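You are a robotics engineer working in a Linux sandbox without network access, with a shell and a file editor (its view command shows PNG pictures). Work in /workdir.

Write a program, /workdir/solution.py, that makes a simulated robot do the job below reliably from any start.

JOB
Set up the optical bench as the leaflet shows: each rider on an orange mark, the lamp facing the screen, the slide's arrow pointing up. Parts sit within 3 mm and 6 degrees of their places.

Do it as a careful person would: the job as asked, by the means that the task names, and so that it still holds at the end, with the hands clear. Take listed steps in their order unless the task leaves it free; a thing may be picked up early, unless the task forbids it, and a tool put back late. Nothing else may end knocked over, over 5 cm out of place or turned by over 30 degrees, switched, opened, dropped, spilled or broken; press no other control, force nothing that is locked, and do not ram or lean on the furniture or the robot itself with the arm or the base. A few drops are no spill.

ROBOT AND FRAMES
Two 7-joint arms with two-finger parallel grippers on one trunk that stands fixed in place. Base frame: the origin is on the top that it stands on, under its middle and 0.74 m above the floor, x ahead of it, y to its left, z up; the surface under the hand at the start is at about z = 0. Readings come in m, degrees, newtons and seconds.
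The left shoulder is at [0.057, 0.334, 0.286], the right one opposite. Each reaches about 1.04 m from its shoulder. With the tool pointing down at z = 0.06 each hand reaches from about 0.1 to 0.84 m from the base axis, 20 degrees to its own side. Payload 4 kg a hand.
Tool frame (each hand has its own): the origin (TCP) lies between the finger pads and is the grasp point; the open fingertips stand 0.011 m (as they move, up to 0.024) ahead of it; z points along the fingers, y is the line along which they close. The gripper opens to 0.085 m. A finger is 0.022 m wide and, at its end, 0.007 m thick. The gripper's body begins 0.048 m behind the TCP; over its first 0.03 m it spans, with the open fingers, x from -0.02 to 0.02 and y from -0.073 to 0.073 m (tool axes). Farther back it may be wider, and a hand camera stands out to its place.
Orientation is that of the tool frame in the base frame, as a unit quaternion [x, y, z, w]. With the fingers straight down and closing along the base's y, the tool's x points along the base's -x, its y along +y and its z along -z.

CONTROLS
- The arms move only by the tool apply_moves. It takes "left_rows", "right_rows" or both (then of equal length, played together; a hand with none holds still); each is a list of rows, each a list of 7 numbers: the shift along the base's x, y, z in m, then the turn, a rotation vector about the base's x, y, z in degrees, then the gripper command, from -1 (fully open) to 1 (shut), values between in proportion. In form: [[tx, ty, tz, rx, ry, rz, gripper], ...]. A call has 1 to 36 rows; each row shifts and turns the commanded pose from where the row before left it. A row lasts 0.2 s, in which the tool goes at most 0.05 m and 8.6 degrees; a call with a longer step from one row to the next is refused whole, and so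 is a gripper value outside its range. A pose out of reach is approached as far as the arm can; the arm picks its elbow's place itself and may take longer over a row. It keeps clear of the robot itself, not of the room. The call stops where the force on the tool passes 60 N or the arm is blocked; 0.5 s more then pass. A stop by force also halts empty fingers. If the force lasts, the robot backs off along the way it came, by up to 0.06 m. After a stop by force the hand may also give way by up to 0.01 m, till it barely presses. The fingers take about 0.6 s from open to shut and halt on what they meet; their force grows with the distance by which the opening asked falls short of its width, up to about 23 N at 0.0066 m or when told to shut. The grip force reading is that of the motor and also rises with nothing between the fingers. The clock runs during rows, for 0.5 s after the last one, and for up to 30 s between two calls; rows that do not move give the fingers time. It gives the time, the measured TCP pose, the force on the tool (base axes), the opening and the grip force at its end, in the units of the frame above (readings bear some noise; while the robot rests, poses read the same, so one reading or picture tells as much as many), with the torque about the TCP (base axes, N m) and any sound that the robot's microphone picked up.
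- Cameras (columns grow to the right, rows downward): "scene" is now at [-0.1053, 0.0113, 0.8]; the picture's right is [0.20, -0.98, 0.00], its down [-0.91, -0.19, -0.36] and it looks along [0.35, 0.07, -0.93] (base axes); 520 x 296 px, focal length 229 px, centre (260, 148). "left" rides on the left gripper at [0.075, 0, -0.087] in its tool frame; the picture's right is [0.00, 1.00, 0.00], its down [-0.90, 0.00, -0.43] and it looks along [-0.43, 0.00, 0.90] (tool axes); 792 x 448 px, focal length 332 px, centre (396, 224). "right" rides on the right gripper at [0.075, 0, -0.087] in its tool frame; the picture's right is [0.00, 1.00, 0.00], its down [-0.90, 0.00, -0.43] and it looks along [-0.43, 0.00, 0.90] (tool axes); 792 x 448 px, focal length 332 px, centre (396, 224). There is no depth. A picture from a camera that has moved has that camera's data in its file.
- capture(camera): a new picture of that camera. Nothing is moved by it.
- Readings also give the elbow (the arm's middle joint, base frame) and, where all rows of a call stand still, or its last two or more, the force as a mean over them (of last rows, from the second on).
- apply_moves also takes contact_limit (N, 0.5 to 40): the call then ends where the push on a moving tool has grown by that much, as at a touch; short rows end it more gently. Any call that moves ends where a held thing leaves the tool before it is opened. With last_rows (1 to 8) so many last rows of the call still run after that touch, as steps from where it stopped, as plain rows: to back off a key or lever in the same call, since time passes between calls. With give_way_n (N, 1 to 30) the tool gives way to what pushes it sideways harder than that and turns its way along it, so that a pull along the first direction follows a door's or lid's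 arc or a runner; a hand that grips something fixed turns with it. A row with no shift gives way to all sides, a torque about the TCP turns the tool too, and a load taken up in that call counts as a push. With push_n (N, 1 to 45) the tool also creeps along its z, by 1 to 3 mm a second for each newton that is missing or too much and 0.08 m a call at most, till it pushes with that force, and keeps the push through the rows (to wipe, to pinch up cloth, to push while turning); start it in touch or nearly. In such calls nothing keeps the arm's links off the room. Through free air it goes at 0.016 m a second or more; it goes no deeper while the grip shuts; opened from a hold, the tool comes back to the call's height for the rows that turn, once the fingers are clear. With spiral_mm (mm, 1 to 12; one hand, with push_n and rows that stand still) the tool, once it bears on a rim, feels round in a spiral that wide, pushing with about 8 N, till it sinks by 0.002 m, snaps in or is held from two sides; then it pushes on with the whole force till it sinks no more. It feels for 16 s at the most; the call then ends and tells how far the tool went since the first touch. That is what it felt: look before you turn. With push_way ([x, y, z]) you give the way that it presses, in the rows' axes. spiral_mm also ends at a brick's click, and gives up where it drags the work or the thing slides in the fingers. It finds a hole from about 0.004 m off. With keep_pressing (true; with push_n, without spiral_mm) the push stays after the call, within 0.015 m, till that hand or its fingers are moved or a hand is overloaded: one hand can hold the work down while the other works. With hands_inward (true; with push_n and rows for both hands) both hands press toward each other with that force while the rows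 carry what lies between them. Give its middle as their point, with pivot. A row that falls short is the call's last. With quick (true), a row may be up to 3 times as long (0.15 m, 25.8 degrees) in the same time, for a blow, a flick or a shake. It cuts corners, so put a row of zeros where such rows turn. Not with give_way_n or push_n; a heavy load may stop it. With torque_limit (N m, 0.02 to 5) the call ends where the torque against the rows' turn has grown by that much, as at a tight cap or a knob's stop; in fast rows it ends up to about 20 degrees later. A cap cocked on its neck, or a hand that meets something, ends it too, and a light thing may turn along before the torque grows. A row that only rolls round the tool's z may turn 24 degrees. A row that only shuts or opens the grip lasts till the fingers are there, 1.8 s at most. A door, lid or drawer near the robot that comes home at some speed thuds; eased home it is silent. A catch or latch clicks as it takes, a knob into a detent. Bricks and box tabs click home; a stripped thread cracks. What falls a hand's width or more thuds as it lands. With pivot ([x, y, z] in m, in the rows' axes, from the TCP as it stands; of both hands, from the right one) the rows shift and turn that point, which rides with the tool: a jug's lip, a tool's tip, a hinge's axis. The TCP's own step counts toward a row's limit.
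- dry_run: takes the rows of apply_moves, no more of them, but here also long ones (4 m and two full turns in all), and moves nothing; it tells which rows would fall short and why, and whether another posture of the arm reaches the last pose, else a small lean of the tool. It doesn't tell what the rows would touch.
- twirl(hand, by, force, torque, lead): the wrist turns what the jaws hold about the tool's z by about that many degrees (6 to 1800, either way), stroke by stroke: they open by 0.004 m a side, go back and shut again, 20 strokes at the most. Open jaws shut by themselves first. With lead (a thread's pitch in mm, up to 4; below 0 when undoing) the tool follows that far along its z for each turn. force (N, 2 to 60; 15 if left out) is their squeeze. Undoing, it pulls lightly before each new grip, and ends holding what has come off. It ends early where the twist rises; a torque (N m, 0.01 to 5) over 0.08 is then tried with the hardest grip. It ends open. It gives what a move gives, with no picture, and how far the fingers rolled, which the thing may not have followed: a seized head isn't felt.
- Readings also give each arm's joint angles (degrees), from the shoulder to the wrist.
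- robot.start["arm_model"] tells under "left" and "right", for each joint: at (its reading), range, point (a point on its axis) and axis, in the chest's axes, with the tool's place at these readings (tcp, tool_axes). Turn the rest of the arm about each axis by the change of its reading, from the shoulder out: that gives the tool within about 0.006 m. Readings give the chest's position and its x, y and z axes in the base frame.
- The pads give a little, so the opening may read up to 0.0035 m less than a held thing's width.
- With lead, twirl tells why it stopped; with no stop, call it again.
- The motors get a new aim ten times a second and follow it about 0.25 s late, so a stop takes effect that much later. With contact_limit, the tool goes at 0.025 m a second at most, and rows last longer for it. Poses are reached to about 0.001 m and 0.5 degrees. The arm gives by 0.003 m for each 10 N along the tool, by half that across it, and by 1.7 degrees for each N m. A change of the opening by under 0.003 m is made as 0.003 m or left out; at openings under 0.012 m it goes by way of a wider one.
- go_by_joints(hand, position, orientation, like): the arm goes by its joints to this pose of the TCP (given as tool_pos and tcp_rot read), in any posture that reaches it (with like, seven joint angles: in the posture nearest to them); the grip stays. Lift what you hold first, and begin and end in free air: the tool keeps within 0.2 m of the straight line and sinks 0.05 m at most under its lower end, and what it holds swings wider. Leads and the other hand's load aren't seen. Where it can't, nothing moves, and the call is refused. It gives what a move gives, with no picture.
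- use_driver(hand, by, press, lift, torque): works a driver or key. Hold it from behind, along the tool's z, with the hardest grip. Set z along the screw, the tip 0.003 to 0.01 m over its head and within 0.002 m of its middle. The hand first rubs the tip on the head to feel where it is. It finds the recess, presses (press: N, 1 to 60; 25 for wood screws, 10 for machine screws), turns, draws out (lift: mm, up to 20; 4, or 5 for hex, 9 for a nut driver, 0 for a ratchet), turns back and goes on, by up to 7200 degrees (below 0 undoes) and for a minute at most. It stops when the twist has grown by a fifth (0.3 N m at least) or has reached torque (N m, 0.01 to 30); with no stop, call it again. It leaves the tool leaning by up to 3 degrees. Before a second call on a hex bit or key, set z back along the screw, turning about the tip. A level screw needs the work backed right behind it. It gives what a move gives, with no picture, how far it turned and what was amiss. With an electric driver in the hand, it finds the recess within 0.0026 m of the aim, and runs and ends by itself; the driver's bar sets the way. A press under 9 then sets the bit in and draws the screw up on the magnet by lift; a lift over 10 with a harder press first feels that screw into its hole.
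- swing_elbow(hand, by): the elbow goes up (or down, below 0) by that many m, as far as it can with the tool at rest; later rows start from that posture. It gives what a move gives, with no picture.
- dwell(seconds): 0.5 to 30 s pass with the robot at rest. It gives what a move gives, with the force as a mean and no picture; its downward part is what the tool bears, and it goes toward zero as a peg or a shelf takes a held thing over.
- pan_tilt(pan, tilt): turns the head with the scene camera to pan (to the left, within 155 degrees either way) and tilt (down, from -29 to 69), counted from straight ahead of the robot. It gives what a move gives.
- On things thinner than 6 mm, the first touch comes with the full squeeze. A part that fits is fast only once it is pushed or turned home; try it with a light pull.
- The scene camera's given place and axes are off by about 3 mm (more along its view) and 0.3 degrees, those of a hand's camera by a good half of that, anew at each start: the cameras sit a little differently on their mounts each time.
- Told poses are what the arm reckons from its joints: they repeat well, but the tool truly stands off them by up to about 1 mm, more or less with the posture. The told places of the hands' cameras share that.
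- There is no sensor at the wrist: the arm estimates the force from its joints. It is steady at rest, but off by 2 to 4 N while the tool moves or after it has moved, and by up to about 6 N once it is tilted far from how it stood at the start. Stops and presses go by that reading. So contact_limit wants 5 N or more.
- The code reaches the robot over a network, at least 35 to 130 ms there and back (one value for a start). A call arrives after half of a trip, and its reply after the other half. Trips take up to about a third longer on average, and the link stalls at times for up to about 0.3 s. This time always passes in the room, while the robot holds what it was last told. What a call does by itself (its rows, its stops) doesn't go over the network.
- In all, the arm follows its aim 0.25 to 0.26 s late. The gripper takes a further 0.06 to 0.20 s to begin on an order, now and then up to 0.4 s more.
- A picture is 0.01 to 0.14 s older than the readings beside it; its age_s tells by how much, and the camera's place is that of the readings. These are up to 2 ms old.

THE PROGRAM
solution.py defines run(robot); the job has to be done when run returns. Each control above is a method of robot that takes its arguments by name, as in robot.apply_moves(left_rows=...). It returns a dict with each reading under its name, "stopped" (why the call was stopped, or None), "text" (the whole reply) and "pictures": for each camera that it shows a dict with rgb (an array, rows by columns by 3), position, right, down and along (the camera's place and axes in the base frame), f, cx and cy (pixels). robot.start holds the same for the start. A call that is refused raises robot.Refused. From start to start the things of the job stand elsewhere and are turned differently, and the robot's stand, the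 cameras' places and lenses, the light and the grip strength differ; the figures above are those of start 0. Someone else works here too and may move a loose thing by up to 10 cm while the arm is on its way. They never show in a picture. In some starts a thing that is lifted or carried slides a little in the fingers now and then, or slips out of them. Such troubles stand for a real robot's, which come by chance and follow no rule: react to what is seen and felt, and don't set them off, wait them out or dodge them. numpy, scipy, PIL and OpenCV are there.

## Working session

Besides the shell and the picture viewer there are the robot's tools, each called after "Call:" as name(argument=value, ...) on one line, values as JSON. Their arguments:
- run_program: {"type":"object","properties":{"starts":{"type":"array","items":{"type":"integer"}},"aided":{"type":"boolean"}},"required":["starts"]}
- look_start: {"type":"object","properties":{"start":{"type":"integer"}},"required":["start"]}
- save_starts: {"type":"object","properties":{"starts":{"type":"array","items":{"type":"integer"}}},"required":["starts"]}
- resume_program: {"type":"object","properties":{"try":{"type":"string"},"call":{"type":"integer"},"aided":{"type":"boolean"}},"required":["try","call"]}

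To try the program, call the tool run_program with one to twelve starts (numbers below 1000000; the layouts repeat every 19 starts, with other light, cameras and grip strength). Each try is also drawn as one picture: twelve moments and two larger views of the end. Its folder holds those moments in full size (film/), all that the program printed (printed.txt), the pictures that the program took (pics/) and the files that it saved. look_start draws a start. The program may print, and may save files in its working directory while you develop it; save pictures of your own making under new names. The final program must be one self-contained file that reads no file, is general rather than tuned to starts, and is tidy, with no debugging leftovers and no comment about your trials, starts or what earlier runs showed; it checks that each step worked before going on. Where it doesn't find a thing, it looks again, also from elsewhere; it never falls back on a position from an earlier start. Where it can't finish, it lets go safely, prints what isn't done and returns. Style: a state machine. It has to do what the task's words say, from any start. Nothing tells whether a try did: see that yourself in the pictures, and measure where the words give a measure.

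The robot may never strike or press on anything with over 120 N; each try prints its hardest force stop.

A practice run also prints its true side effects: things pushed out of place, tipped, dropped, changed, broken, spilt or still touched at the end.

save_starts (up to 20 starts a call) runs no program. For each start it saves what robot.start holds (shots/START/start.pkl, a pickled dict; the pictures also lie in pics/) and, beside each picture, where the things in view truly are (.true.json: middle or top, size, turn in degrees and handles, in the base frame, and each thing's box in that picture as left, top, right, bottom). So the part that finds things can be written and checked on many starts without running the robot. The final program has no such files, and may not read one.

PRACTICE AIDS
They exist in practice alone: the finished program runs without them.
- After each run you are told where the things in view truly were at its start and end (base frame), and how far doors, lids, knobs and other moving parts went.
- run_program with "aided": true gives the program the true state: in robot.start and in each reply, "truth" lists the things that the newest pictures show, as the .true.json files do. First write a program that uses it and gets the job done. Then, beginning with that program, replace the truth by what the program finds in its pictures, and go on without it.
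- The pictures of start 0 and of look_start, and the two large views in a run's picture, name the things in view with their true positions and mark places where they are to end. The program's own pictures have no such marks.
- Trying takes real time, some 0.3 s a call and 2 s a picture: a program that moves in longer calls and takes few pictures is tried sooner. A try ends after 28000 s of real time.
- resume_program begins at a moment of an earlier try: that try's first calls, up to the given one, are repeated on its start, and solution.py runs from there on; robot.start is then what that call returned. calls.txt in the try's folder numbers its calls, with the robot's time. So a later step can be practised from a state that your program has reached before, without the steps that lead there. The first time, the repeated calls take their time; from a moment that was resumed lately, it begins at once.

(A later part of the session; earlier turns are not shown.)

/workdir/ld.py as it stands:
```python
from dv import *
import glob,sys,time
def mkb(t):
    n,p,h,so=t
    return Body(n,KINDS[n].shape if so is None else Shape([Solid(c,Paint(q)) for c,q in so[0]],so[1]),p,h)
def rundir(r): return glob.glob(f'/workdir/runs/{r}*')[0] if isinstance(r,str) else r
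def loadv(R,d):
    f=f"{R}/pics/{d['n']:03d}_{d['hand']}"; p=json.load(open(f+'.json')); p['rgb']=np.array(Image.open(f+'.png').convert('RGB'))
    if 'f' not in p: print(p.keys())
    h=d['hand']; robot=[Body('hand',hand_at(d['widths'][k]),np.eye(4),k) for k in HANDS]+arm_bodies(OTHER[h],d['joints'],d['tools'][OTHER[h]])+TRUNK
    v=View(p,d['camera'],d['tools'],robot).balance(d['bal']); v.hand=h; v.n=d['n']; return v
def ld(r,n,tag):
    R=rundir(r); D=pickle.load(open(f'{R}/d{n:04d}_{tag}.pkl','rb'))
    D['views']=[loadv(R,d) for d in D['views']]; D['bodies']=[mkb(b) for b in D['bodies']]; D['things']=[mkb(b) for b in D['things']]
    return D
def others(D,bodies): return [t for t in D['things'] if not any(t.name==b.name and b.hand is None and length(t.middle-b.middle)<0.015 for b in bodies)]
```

Call:
run_program(starts=[7])

```text
start 7: the program ran to its end; ended at 437 s after 376 calls; force stops 0; side effects: none; picture: runs/011_start7/film.png
truly, at the start (base frame, m): optical rail middle [0.21, -0.052, 0.021], turned -65.0 degrees; rider middle [0.322, 0.328, 0.047], turned -90.0 degrees; rider middle [0.322, 0.238, 0.047], turned -90.0 degrees; rider middle [0.407, 0.328, 0.047], turned -90.0 degrees; rider middle [0.407, 0.238, 0.047], turned -90.0 degrees; ray lamp middle [0.402, -0.432, 0.049], turned -90.0 degrees; slide frame middle [0.193, -0.45, 0.039], turned -75.0 degrees; mounted lens middle [0.402, -0.342, 0.053], turned -90.0 degrees; screen clip middle [0.272, -0.342, 0.032], turned -90.0 degrees; arrow slide middle [0.497, 0.342, 0.047], turned -90.0 degrees; white screen middle [0.497, 0.239, 0.057], turned -90.0 degrees; optics leaflet middle [0.576, -0.07, 0.133], turned -90.0 degrees; optics board middle [0.332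, -0.387, 0.011], turned -90.0 degrees; rider board middle [0.407, 0.283, 0.017], turned -90.0 degrees
truly, at the end (base frame, m): optical rail middle [0.21, -0.052, 0.021], turned -65.0 degrees; rider middle [0.322, 0.328, 0.047], turned -90.0 degrees; rider middle [0.322, 0.238, 0.047], turned -90.0 degrees; rider middle [0.407, 0.328, 0.047], turned -90.0 degrees; rider middle [0.407, 0.238, 0.047], turned -90.0 degrees; ray lamp middle [0.402, -0.432, 0.049], turned -90.0 degrees; slide frame middle [0.193, -0.45, 0.039], turned -75.0 degrees; mounted lens middle [0.402, -0.342, 0.053], turned -90.0 degrees; screen clip middle [0.272, -0.342, 0.032], turned -90.0 degrees; arrow slide middle [0.497, 0.342, 0.047], turned -90.0 degrees; white screen middle [0.497, 0.239, 0.057], turned -90.0 degrees; orange t-shirt middle [0.288, 0.557, 0.026], its own corners (two of the hem, then the upper outer ends) [[0.233, 0.534, 0.006], [0.259, 0.581, 0.002], [0.297, 0.523, 0.001], [0.287, 0.703, 0.007]], the middle of its top edge [0.328, 0.595, 0.002], 20% lying open; optics board middle [0.332, -0.387, 0.011], turned -90.0 degrees
```

```bash
cd /workdir && cat runs/011*/log.txt
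```

```text
left arrive [ 0.5 -0.6  0.4] [-0.09 -0.14 -0.04]
 dwell [ 0.5 -0.5  0.3] [-0.09 -0.14 -0.04]
 dwell [ 0.5 -0.5  0.3] [-0.09 -0.14 -0.04]
 dwell [ 0.5 -0.5  0.3] [-0.09 -0.14 -0.04]
 cam [-0.01 -0.84  0.7 ]
pos1 -0.0,0.1,-0.4 | 0.1,0.1,-0.2 | 0.1,0.2,-0.2 | -0.4,-0.6,0.6 | -0.0,0.3,-0.6 | -0.2,0.4,0.5 | 0.6,-0.5,-0.2 || -0.5,-0.2,-0.3 dw -0.5,-0.2,-0.3 cam -0.7,-0.4,0.2 down -0.2,-0.3,-3.5 [-0.05  0.22 -0.04]
pos1 -0.2,0.4,0.1 | -0.5,-0.7,-0.0 | 0.7,0.3,-0.2 | -0.2,0.2,-0.1 | -0.1,0.2,-0.1 | -0.2,0.2,-0.1 | 0.4,-0.6,0.4 || 0.5,-0.6,0.5 dw 0.5,-0.6,0.5 cam -0.1,-0.4,0.9 down -0.3,0.2,-4.0 [-0.06 -0.25 -0.04]
pos1 0.4,-0.6,-0.7 | -0.1,0.6,0.4 | -0.2,-0.2,0.7 | -0.6,-0.3,-0.6 | 1.0,0.5,0.5 | -0.6,-0.1,-0.7 | 0.8,-0.6,0.3 || -0.4,-0.1,0.4 dw -0.3,0.4,0.3 cam -0.5,0.0,0.5 down -0.6,0.3,-4.2 [ 0.06  0.25 -0.04]
full1 -0.5,0.1,-0.7 | 0.5,-0.1,0.4 | -0.2,0.4,-0.3 | -0.4,0.3,-0.3 | 0.2,-0.8,-0.2 | 0.6,0.4,1.1 | -0.7,-0.3,-0.3 || 0.7,0.2,-0.1 dw 0.6,0.2,-0.1 cam 0.0,-0.0,0.2 down 0.3,0.1,-4.2 [ 0.06  0.25 -0.04]
full1 0.7,0.1,-0.1 | 0.4,0.1,0.1 | -0.9,0.2,0.1 | 0.5,-0.0,0.2 | 0.4,-0.0,-0.0 | -0.9,-0.7,0.3 | 0.3,-0.0,0.1 || 0.3,0.3,-1.0 dw 0.3,0.2,-0.9 cam -0.0,0.0,-0.5 down -0.6,-0.0,-4.5 [0.17 0.27 0.41]
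full1 0.1,-0.0,-0.2 | 0.3,-0.0,0.1 | 0.3,-0.0,0.1 | -0.6,0.4,-0.1 | 0.7,-0.1,0.1 | 0.2,-0.7,-0.1 | -0.6,0.7,-0.3 || 0.3,-0.2,0.4 dw 0.3,-0.3,0.6 cam -0.1,-0.4,0.9 down 0.1,0.1,-2.8 [-0.07  0.34 -0.04]
pos1 cl 0.3,-0.2,-0.3 | 0.4,-0.3,0.0 | -0.4,1.1,-0.1 | 0.5,-0.5,0.2 | -0.4,-0.2,-0.2 | 0.5,-0.3,-0.1 | -0.5,-0.2,-0.1 || 0.7,0.3,0.4 dw 0.6,0.2,0.4 cam 0.2,0.0,0.8 down 0.2,0.7,-3.5 [ 0.19 -0.31 -0.04]
pos1 cl -0.8,0.1,-0.7 | 0.4,0.2,0.7 | 0.4,0.3,-0.5 | -0.6,0.4,-0.4 | 0.2,-0.8,0.6 | 0.3,0.2,0.4 | -0.6,0.2,-0.6 || 0.4,0.3,0.4 dw 0.4,0.2,0.4 cam 0.1,-0.0,0.5 down 0.3,0.2,-3.9 [-0.16  0.2   0.29]
pos1 cl -0.6,-0.2,-0.1 | 0.6,0.8,-0.1 | 0.4,-0.3,-0.0 | -0.6,-0.1,-0.1 | -0.4,-0.1,-0.0 | 0.4,-0.4,-0.3 | 0.7,0.7,0.6 || -0.5,0.0,-0.3 dw -0.4,0.0,-0.2 cam -0.8,-0.2,0.0 down -0.7,0.2,-4.1 [ 0.47 -0.01  0.29]
pos1 still 0.7,-0.5,-0.4 | -0.6,0.0,-0.5 | -0.3,0.4,0.1 | 0.5,0.2,0.1 | -0.6,-0.8,0.2 | 0.6,0.0,-0.1 | -0.4,0.3,0.2 || -0.4,0.3,0.2 dw -0.4,0.3,0.2 cam -0.5,0.2,0.5 down 0.1,0.4,-3.8 [ 0.09  0.14 -0.18]
pos1 still -0.1,-0.2,-0.8 | -0.1,-0.2,0.7 | -0.1,-0.2,-0.4 | 0.5,0.0,0.8 | 0.5,0.0,-0.3 | -0.3,0.2,-0.4 | -0.3,0.2,-0.4 || 0.5,0.0,0.3 dw 0.5,0.0,0.3 cam 0.1,0.0,0.7 down -0.3,0.6,-3.5 [-0.02  0.11  0.18]
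pos1 still -0.1,-0.2,-0.4 | 0.0,0.3,-0.5 | 0.2,0.3,0.4 | 0.2,0.3,0.3 | -0.1,-0.7,-0.5 | 0.2,0.2,0.4 | -0.3,0.1,-0.4 || -0.3,0.1,-0.4 dw -0.3,0.1,-0.4 cam -0.4,-0.1,0.2 down -0.1,0.2,-3.9 [-0.    0.    0.07]
pos.5 0.4,0.3,-0.4 | 0.3,0.4,-0.2 | 0.3,0.4,-0.2 | 0.2,-0.2,-0.4 | 0.1,-0.2,-0.5 | -0.5,0.4,0.5 | -0.4,0.0,0.2 || -0.4,0.0,0.2 dw -0.4,0.0,0.2 cam -0.8,-0.1,0.5 down -0.3,-0.2,-4.1 [-0.    0.    0.07]
pos.5 0.7,-0.4,-0.5 | 0.7,-0.5,-0.4 | -0.8,-0.1,-0.6 | -0.5,-0.5,0.5 | 0.4,0.2,-0.1 | 0.3,0.0,0.1 | 0.3,0.0,0.1 || 0.3,0.0,0.1 dw 0.3,0.0,0.1 cam -0.3,-0.4,0.4 down -0.6,0.3,-4.0 [-0.    0.    0.07]
pos.5 0.3,-0.1,0.0 | -0.5,-0.0,-0.3 | -0.5,-0.0,-0.3 | -0.5,-0.0,-0.3 | 0.5,-0.2,0.0 | 0.4,-0.2,-0.1 | -0.7,-0.0,-0.2 || -0.6,-0.0,-0.2 dw -0.6,-0.0,-0.2 cam -0.6,-0.4,0.3 down 0.0,0.1,-3.6 [-0.    0.    0.07]
right arrive [-0.6  0.1 -0.2] [0.05 0.02 0.16]
 dwell [-0.4 -0.2  0.1] [ 0.05 -0.    0.  ]
 dwell [-0.4 -0.3  0.1] [ 0.05 -0.    0.  ]
 dwell [-0.4 -0.3  0.1] [ 0.05 -0.    0.  ]
 cam [0.24 0.44 0.26]
pos1 -0.2,0.5,-0.6 | 0.5,-0.9,0.6 | 0.4,0.7,-0.0 | -1.0,-0.2,0.3 | -0.0,-0.4,-0.8 | 0.2,0.5,0.1 | -0.0,-0.4,0.1 || -0.0,0.6,-0.0 dw -0.0,0.5,-0.1 cam 0.8,1.3,0.0 down 0.1,0.4,-4.2 [ 0.05 -0.    0.  ]
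pos1 -0.6,0.0,0.1 | 0.6,-0.4,-0.0 | -0.1,0.5,0.1 | -0.0,0.2,0.1 | -0.0,0.2,0.1 | -0.0,-0.7,-0.0 | -0.0,-0.1,-0.2 || -0.0,-0.1,-0.3 dw -0.0,-0.1,-0.3 cam 0.5,0.7,0.0 down 0.4,0.4,-4.1 [ 0.13 -0.08  0.01]
pos1 0.1,-0.4,-0.3 | 0.2,-0.3,-0.0 | 0.2,-0.3,-0.0 | 0.6,1.1,-0.1 | -0.9,-0.3,0.7 | 0.3,-0.4,-0.4 | 0.5,0.1,-0.1 || -0.8,-0.1,-0.2 dw -0.6,0.0,-0.1 cam 0.1,0.8,0.1 down -0.2,0.2,-4.0 [-0.11  0.48 -0.06]
full1 -0.5,-0.8,-1.0 | -0.1,0.3,0.6 | 0.6,0.1,-0.0 | -0.7,-0.5,-0.5 | 0.5,0.1,0.4 | -0.4,-0.1,-0.1 | -0.1,0.1,-0.1 || 0.5,0.0,0.1 dw 0.5,0.0,0.1 cam 1.2,0.7,0.2 down 0.6,0.0,-4.2 [-0.19  0.56 -0.07]
full1 0.1,-0.2,-1.0 | 0.2,-0.4,0.1 | -0.6,1.1,0.0 | 0.3,-0.3,0.1 | 0.4,-0.2,0.0 | -0.4,0.0,0.9 | -0.2,0.4,-0.8 || 0.7,0.1,0.3 dw 0.7,0.1,0.2 cam 1.5,0.4,0.5 down -0.1,-0.4,-3.6 [ 0.05  0.32 -0.04]
full1 0.9,-0.5,-0.9 | -0.1,-0.1,0.5 | -0.2,-0.3,0.3 | -0.2,0.6,-0.7 | 0.7,-0.8,0.1 | -0.1,0.8,0.4 | 0.1,-0.4,-0.4 || 0.0,-0.4,-0.3 dw 0.0,-0.4,-0.3 cam 0.6,0.2,0.0 down -0.2,0.6,-4.1 [-0.11  0.16 -0.02]
pos1 cl -0.4,0.1,0.4 | -0.5,0.1,0.4 | 0.5,-0.3,-0.6 | -0.5,-0.0,0.2 | 0.3,-0.3,-0.4 | 0.3,-0.1,-0.1 | 0.3,-0.1,-0.1 || -0.6,1.3,0.8 dw -0.6,1.2,0.7 cam 0.2,1.8,1.1 down -0.3,0.5,-3.5 [ 0.37 -0.    0.  ]
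pos1 cl -0.2,0.0,-0.0 | -0.2,-0.1,-0.0 | -0.2,-0.1,-0.1 | -0.2,-0.1,-0.1 | -0.2,-0.1,-0.1 | 0.8,0.6,-0.1 | -0.6,0.0,-0.2 || 0.6,0.3,0.7 dw 0.6,0.2,0.7 cam 1.1,0.8,0.9 down 0.5,0.0,-3.3 [-0.03  0.08 -0.01]
pos1 cl 0.2,0.2,0.2 | 0.3,0.3,0.5 | -0.5,-0.1,-0.4 | -0.5,-0.1,-0.5 | 0.7,-0.4,0.5 | -0.2,-0.2,-0.3 | 0.1,-0.2,-0.0 || 0.2,0.8,-0.0 dw 0.2,0.7,-0.1 cam 1.0,1.5,0.2 down 0.5,1.0,-3.2 [-0.11  0.16 -0.02]
pos1 still 0.3,-0.8,-0.8 | 0.5,0.4,0.1 | -0.5,0.6,-0.1 | 0.4,-0.7,0.3 | -0.6,0.6,-0.1 | 0.4,-0.6,-0.1 | 0.4,0.4,-0.2 || -0.7,-0.6,0.0 dw -0.7,-0.5,-0.1 cam 0.1,-0.0,-0.2 down -0.5,-0.6,-3.5 [-0.29 -0.17 -0.06]
pos1 still 0.3,0.2,-0.6 | 0.3,0.1,-0.3 | -0.8,-0.6,1.0 | 0.4,0.5,-0.1 | 0.4,0.5,-0.2 | 0.2,-0.7,-0.0 | -0.8,-0.5,-0.1 || 0.3,0.3,-0.3 dw 0.3,0.2,-0.3 cam 1.1,0.9,0.0 down 0.6,0.3,-3.4 [ 0.29  0.08 -0.01]
pos1 still -0.4,0.3,-0.2 | -0.4,-0.0,0.2 | 0.4,-0.1,0.0 | 0.0,-0.0,-0.1 | -0.1,-0.1,-0.1 | -0.1,-0.1,-0.1 | -0.1,-0.1,-0.1 || -0.1,-0.1,-0.1 dw -0.1,-0.0,-0.1 cam 0.5,0.7,0.1 down 0.1,0.2,-3.3 [-0.03  0.06 -0.17]
pos.5 0.6,0.4,0.2 | 0.7,0.4,0.5 | 0.6,-0.6,-0.6 | -0.4,-0.3,0.6 | -0.3,0.7,-0.5 | -0.3,0.5,-0.3 | 0.5,-1.0,-0.4 || -0.5,0.4,1.0 dw -0.5,0.4,0.9 cam 0.2,0.9,0.8 down -0.4,0.3,-4.1 [-0.03  0.06 -0.17]
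pos.5 -0.5,-0.1,-0.6 | -0.3,0.1,-0.4 | -0.3,-0.0,-0.4 | 0.0,1.2,0.8 | -0.3,0.1,0.5 | -0.2,0.1,-0.5 | 0.9,-0.3,0.7 || 0.2,-0.1,0.1 dw 0.2,-0.1,0.1 cam 0.8,0.6,0.1 down -0.1,0.2,-4.3 [ 0.05 -0.02 -0.16]
pos.5 0.4,0.4,0.0 | 0.3,0.5,0.2 | 0.3,0.5,0.2 | -0.6,-0.2,0.0 | -0.6,-0.1,0.0 | 0.2,-0.6,0.3 | 0.6,0.4,0.2 || -0.9,-0.3,-0.2 dw -0.5,0.0,-0.3 cam 0.2,0.6,0.1 down -0.5,0.0,-4.3 [ 0.05 -0.02 -0.16]
```

```bash
cd /workdir && python - <<'E'
s=open('ld.py').read()
s=s.replace('''    f=f"{R}/pics/{d['n']:03d}_{d['hand']}"; p=''','''    caps=[int(l.split()[0]) for l in open(R+'/calls.txt') if l.strip().endswith('capture')]
    F=sorted((x for x in glob.glob(R+'/pics/*.png') if not x.split('/')[-1].startswith('000')),key=lambda x:int(x.split('/')[-1].split('_')[0]))
    f=F[d['k'] if 'k' in d else caps.index(d['n'])][:-4]; assert f.endswith(d['hand']),(f,d['n']); p=''')
open('ld.py','w').write(s)
E
awk '$1>1427' runs/010_start7/log.txt | grep -v "loose\|TRIM\|RELEASE\|CHOOSE\|REFUSED" | sed 's/doubt \[[^]]*\]//; s/rail s[^ ]* //; s/\[rider err[^]]*\][^]]*\]//' | cut -c1-170 | head -42;  python sh.py 010 253:s 266:s 293:f 482:f 505:f
```

```text
 1429    follow [574, 575] slide left sup 0.70 match 0.06 shown 128 moved [ 0.1 -0.7 -0.5] 0.0 [slide err [-0.3 -0.4 -0.7] yaw -1.1 tilt 1.4/1]
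 1429    stack [574, 575] rel p=[ 1.1  1.7 33.7] r=[ 0.2 -0.5 -0.2]  rider s0.71/0.84 frame s0.96/0.90 slide s0.68/0.77 [frame err [ 0.6 -0.9 -1.4] yaw 0.1 tilt 0.2/1] [s
 1429    SETBACK the slide stopped 34 mm short of its seat
 1429 RECOVER slide at mark 2 call 575
 1434    follow [577] slide left sup 0.81 match 0.00 shown 34 moved [-0.2  0.2 -0.1] 0.0 [slide err [-0.2 -1.1 -1.8] yaw 0.5 tilt 3.7/0]
 1434 CARRY slide at mark 2 call 577
 1494    visit left w 3 open 23 lean 4 cost 0.4 margin 3.0 p=[171.5  35.  147.3] r=[180.    1.3  24.8] obs
 1494 ALIGN slide at mark 2 call 585
 1496    follow [586, 587] slide left sup 0.83 match 0.30 shown 52 moved [-0.2 -0.8 -1.8] 0.0 [slide err [-0.5 -0.5  1. ] yaw -1.5 tilt 6.5/0]
 1496    stack [586, 587] rel p=[ 0.4  0.2 69. ] r=[ 0.5  0.1 -1. ]  rider s0.87/0.87 frame s0.88/0.94 slide s0.50/0.70 [frame err [ 0.6 -1.2 -1.2] yaw 0.2 tilt 0.1/0] [s
 1502    follow [590, 591] slide left sup 0.38 match -0.06 shown 6 moved [-1.7 -9.9  9.4] 0.0 [slide err [ -6.    7.5 -10.9] yaw -25.3 tilt 90.1/1]
 1502    SETBACK the slide isn't seen in the fingers
 1502 RECOVER slide at mark 2 call 591
 1506    follow [593] slide left sup 0.00 match -0.01 shown 4 moved [0.  0.6 0. ] 0.0 [slide err [-0.4 -0.9 -0.7] yaw -3.9 tilt 19.0/1]
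 1506 SURVEY slide at mark 2 call 593
 1506 SEARCH slide at mark 2 call 593
 1591    stock True seated [0, 1, 2, 3, 5, 6, 7] missing ['slide'] marks [-169.8  -95.1   19.8  169.8] ['leaflet', 'clutter', 'clutter', 'clutter', 'board', 'board', 'wal
 1591 SEARCH slide at mark 2 call 613
 1653    stock True seated [0, 1, 2, 3, 5, 6, 7] missing [] marks [-169.8  -95.1   19.8  169.8] ['leaflet', 'clutter', 'clutter', 'clutter', 'clutter', 'board', 'board', 
 1665    visit left w 3 open 23 lean 0 cost 0.3 margin 3.0 p=[498.3 239.6  89. ] r=[180.   -0.1  90.3] 
 1665 APPROACH screen at mark 4 call 629
 1684 SURVEY screen at mark 4 call 632
 1684 SEARCH screen at mark 4 call 632
 1749    stock True seated [0, 1, 2, 3, 5, 6, 7] missing ['slide'] marks [-169.8  -95.1   19.8  169.8] ['leaflet', 'clutter', 'clutter', 'clutter', 'board', 'board', 'wal
 1749 SEARCH screen at mark 4 call 648
 1813    stock True seated [0, 1, 2, 3, 5, 6, 7] missing ['slide'] marks [-169.8  -95.1   19.8  169.8] ['leaflet', 'clutter', 'clutter', 'clutter', 'board', 'board', 'wal
 1813 SEARCH screen at mark 4 call 664
 1892    stock True seated [0, 1, 2, 3, 5, 6, 7] missing ['slide'] marks [-169.8  -95.1   19.8  169.8] ['leaflet', 'clutter', 'clutter', 'clutter', 'board', 'board', 'wal
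 1892    visit left w 3 open 23 lean 0 cost 0.3 margin 3.0 p=[498.4 238.7  88.4] r=[179.9   0.   90.3] 
 1892 APPROACH screen at mark 4 call 678
 1906    follow [681] screen None sup 0.88 match 0.23 shown 168 moved [-0.5  0.   1.5] 0.3 [screen err [ 0.9 -0.3 -0.5] yaw 0.2 tilt 0.3/0]
 1908    follow [681, 683] screen None sup 0.82 match 0.21 shown 333 moved [0.2 0.4 0.5] 0.6 [screen err [1.1 0.1 0. ] yaw 0.2 tilt 0.4/0]
 1908 GRASP screen at mark 4 call 683
 1919    follow [689] screen left sup 0.83 match 0.12 shown 94 moved [ 0.6 -0.5 -0.2] 3.2 [screen err [0.5 1.2 0.5] yaw -0.7 tilt 2.9/0]
 1919    width 2.8
 1919 CARRY screen at mark 4 call 689
 1956    visit left w 3 open 23 lean 3 cost 0.2 margin 3.0 p=[ 280.1 -205.2  160.7] r=[179.7  -3.3  25.8] obs
 1956 ALIGN screen at mark 4 call 693
 1958    follow [694, 695] screen left sup 0.44 match -0.30 shown 195 moved [-1.6  0.1  0.5] 3.0 [screen err [ 0.8 -0.9 -0. ] yaw -0.3 tilt 3.0/3]
 1958    SETBACK the screen isn't seen in the fingers
 1958 RECOVER screen at mark 4 call 695
 1959    follow [696] screen left sup 0.66 match -0.09 shown 90 moved [-1.8  0.1  0.7] 2.8 [screen err [ 0.7 -1.  -0.3] yaw -0.3 tilt 2.8/3]
```

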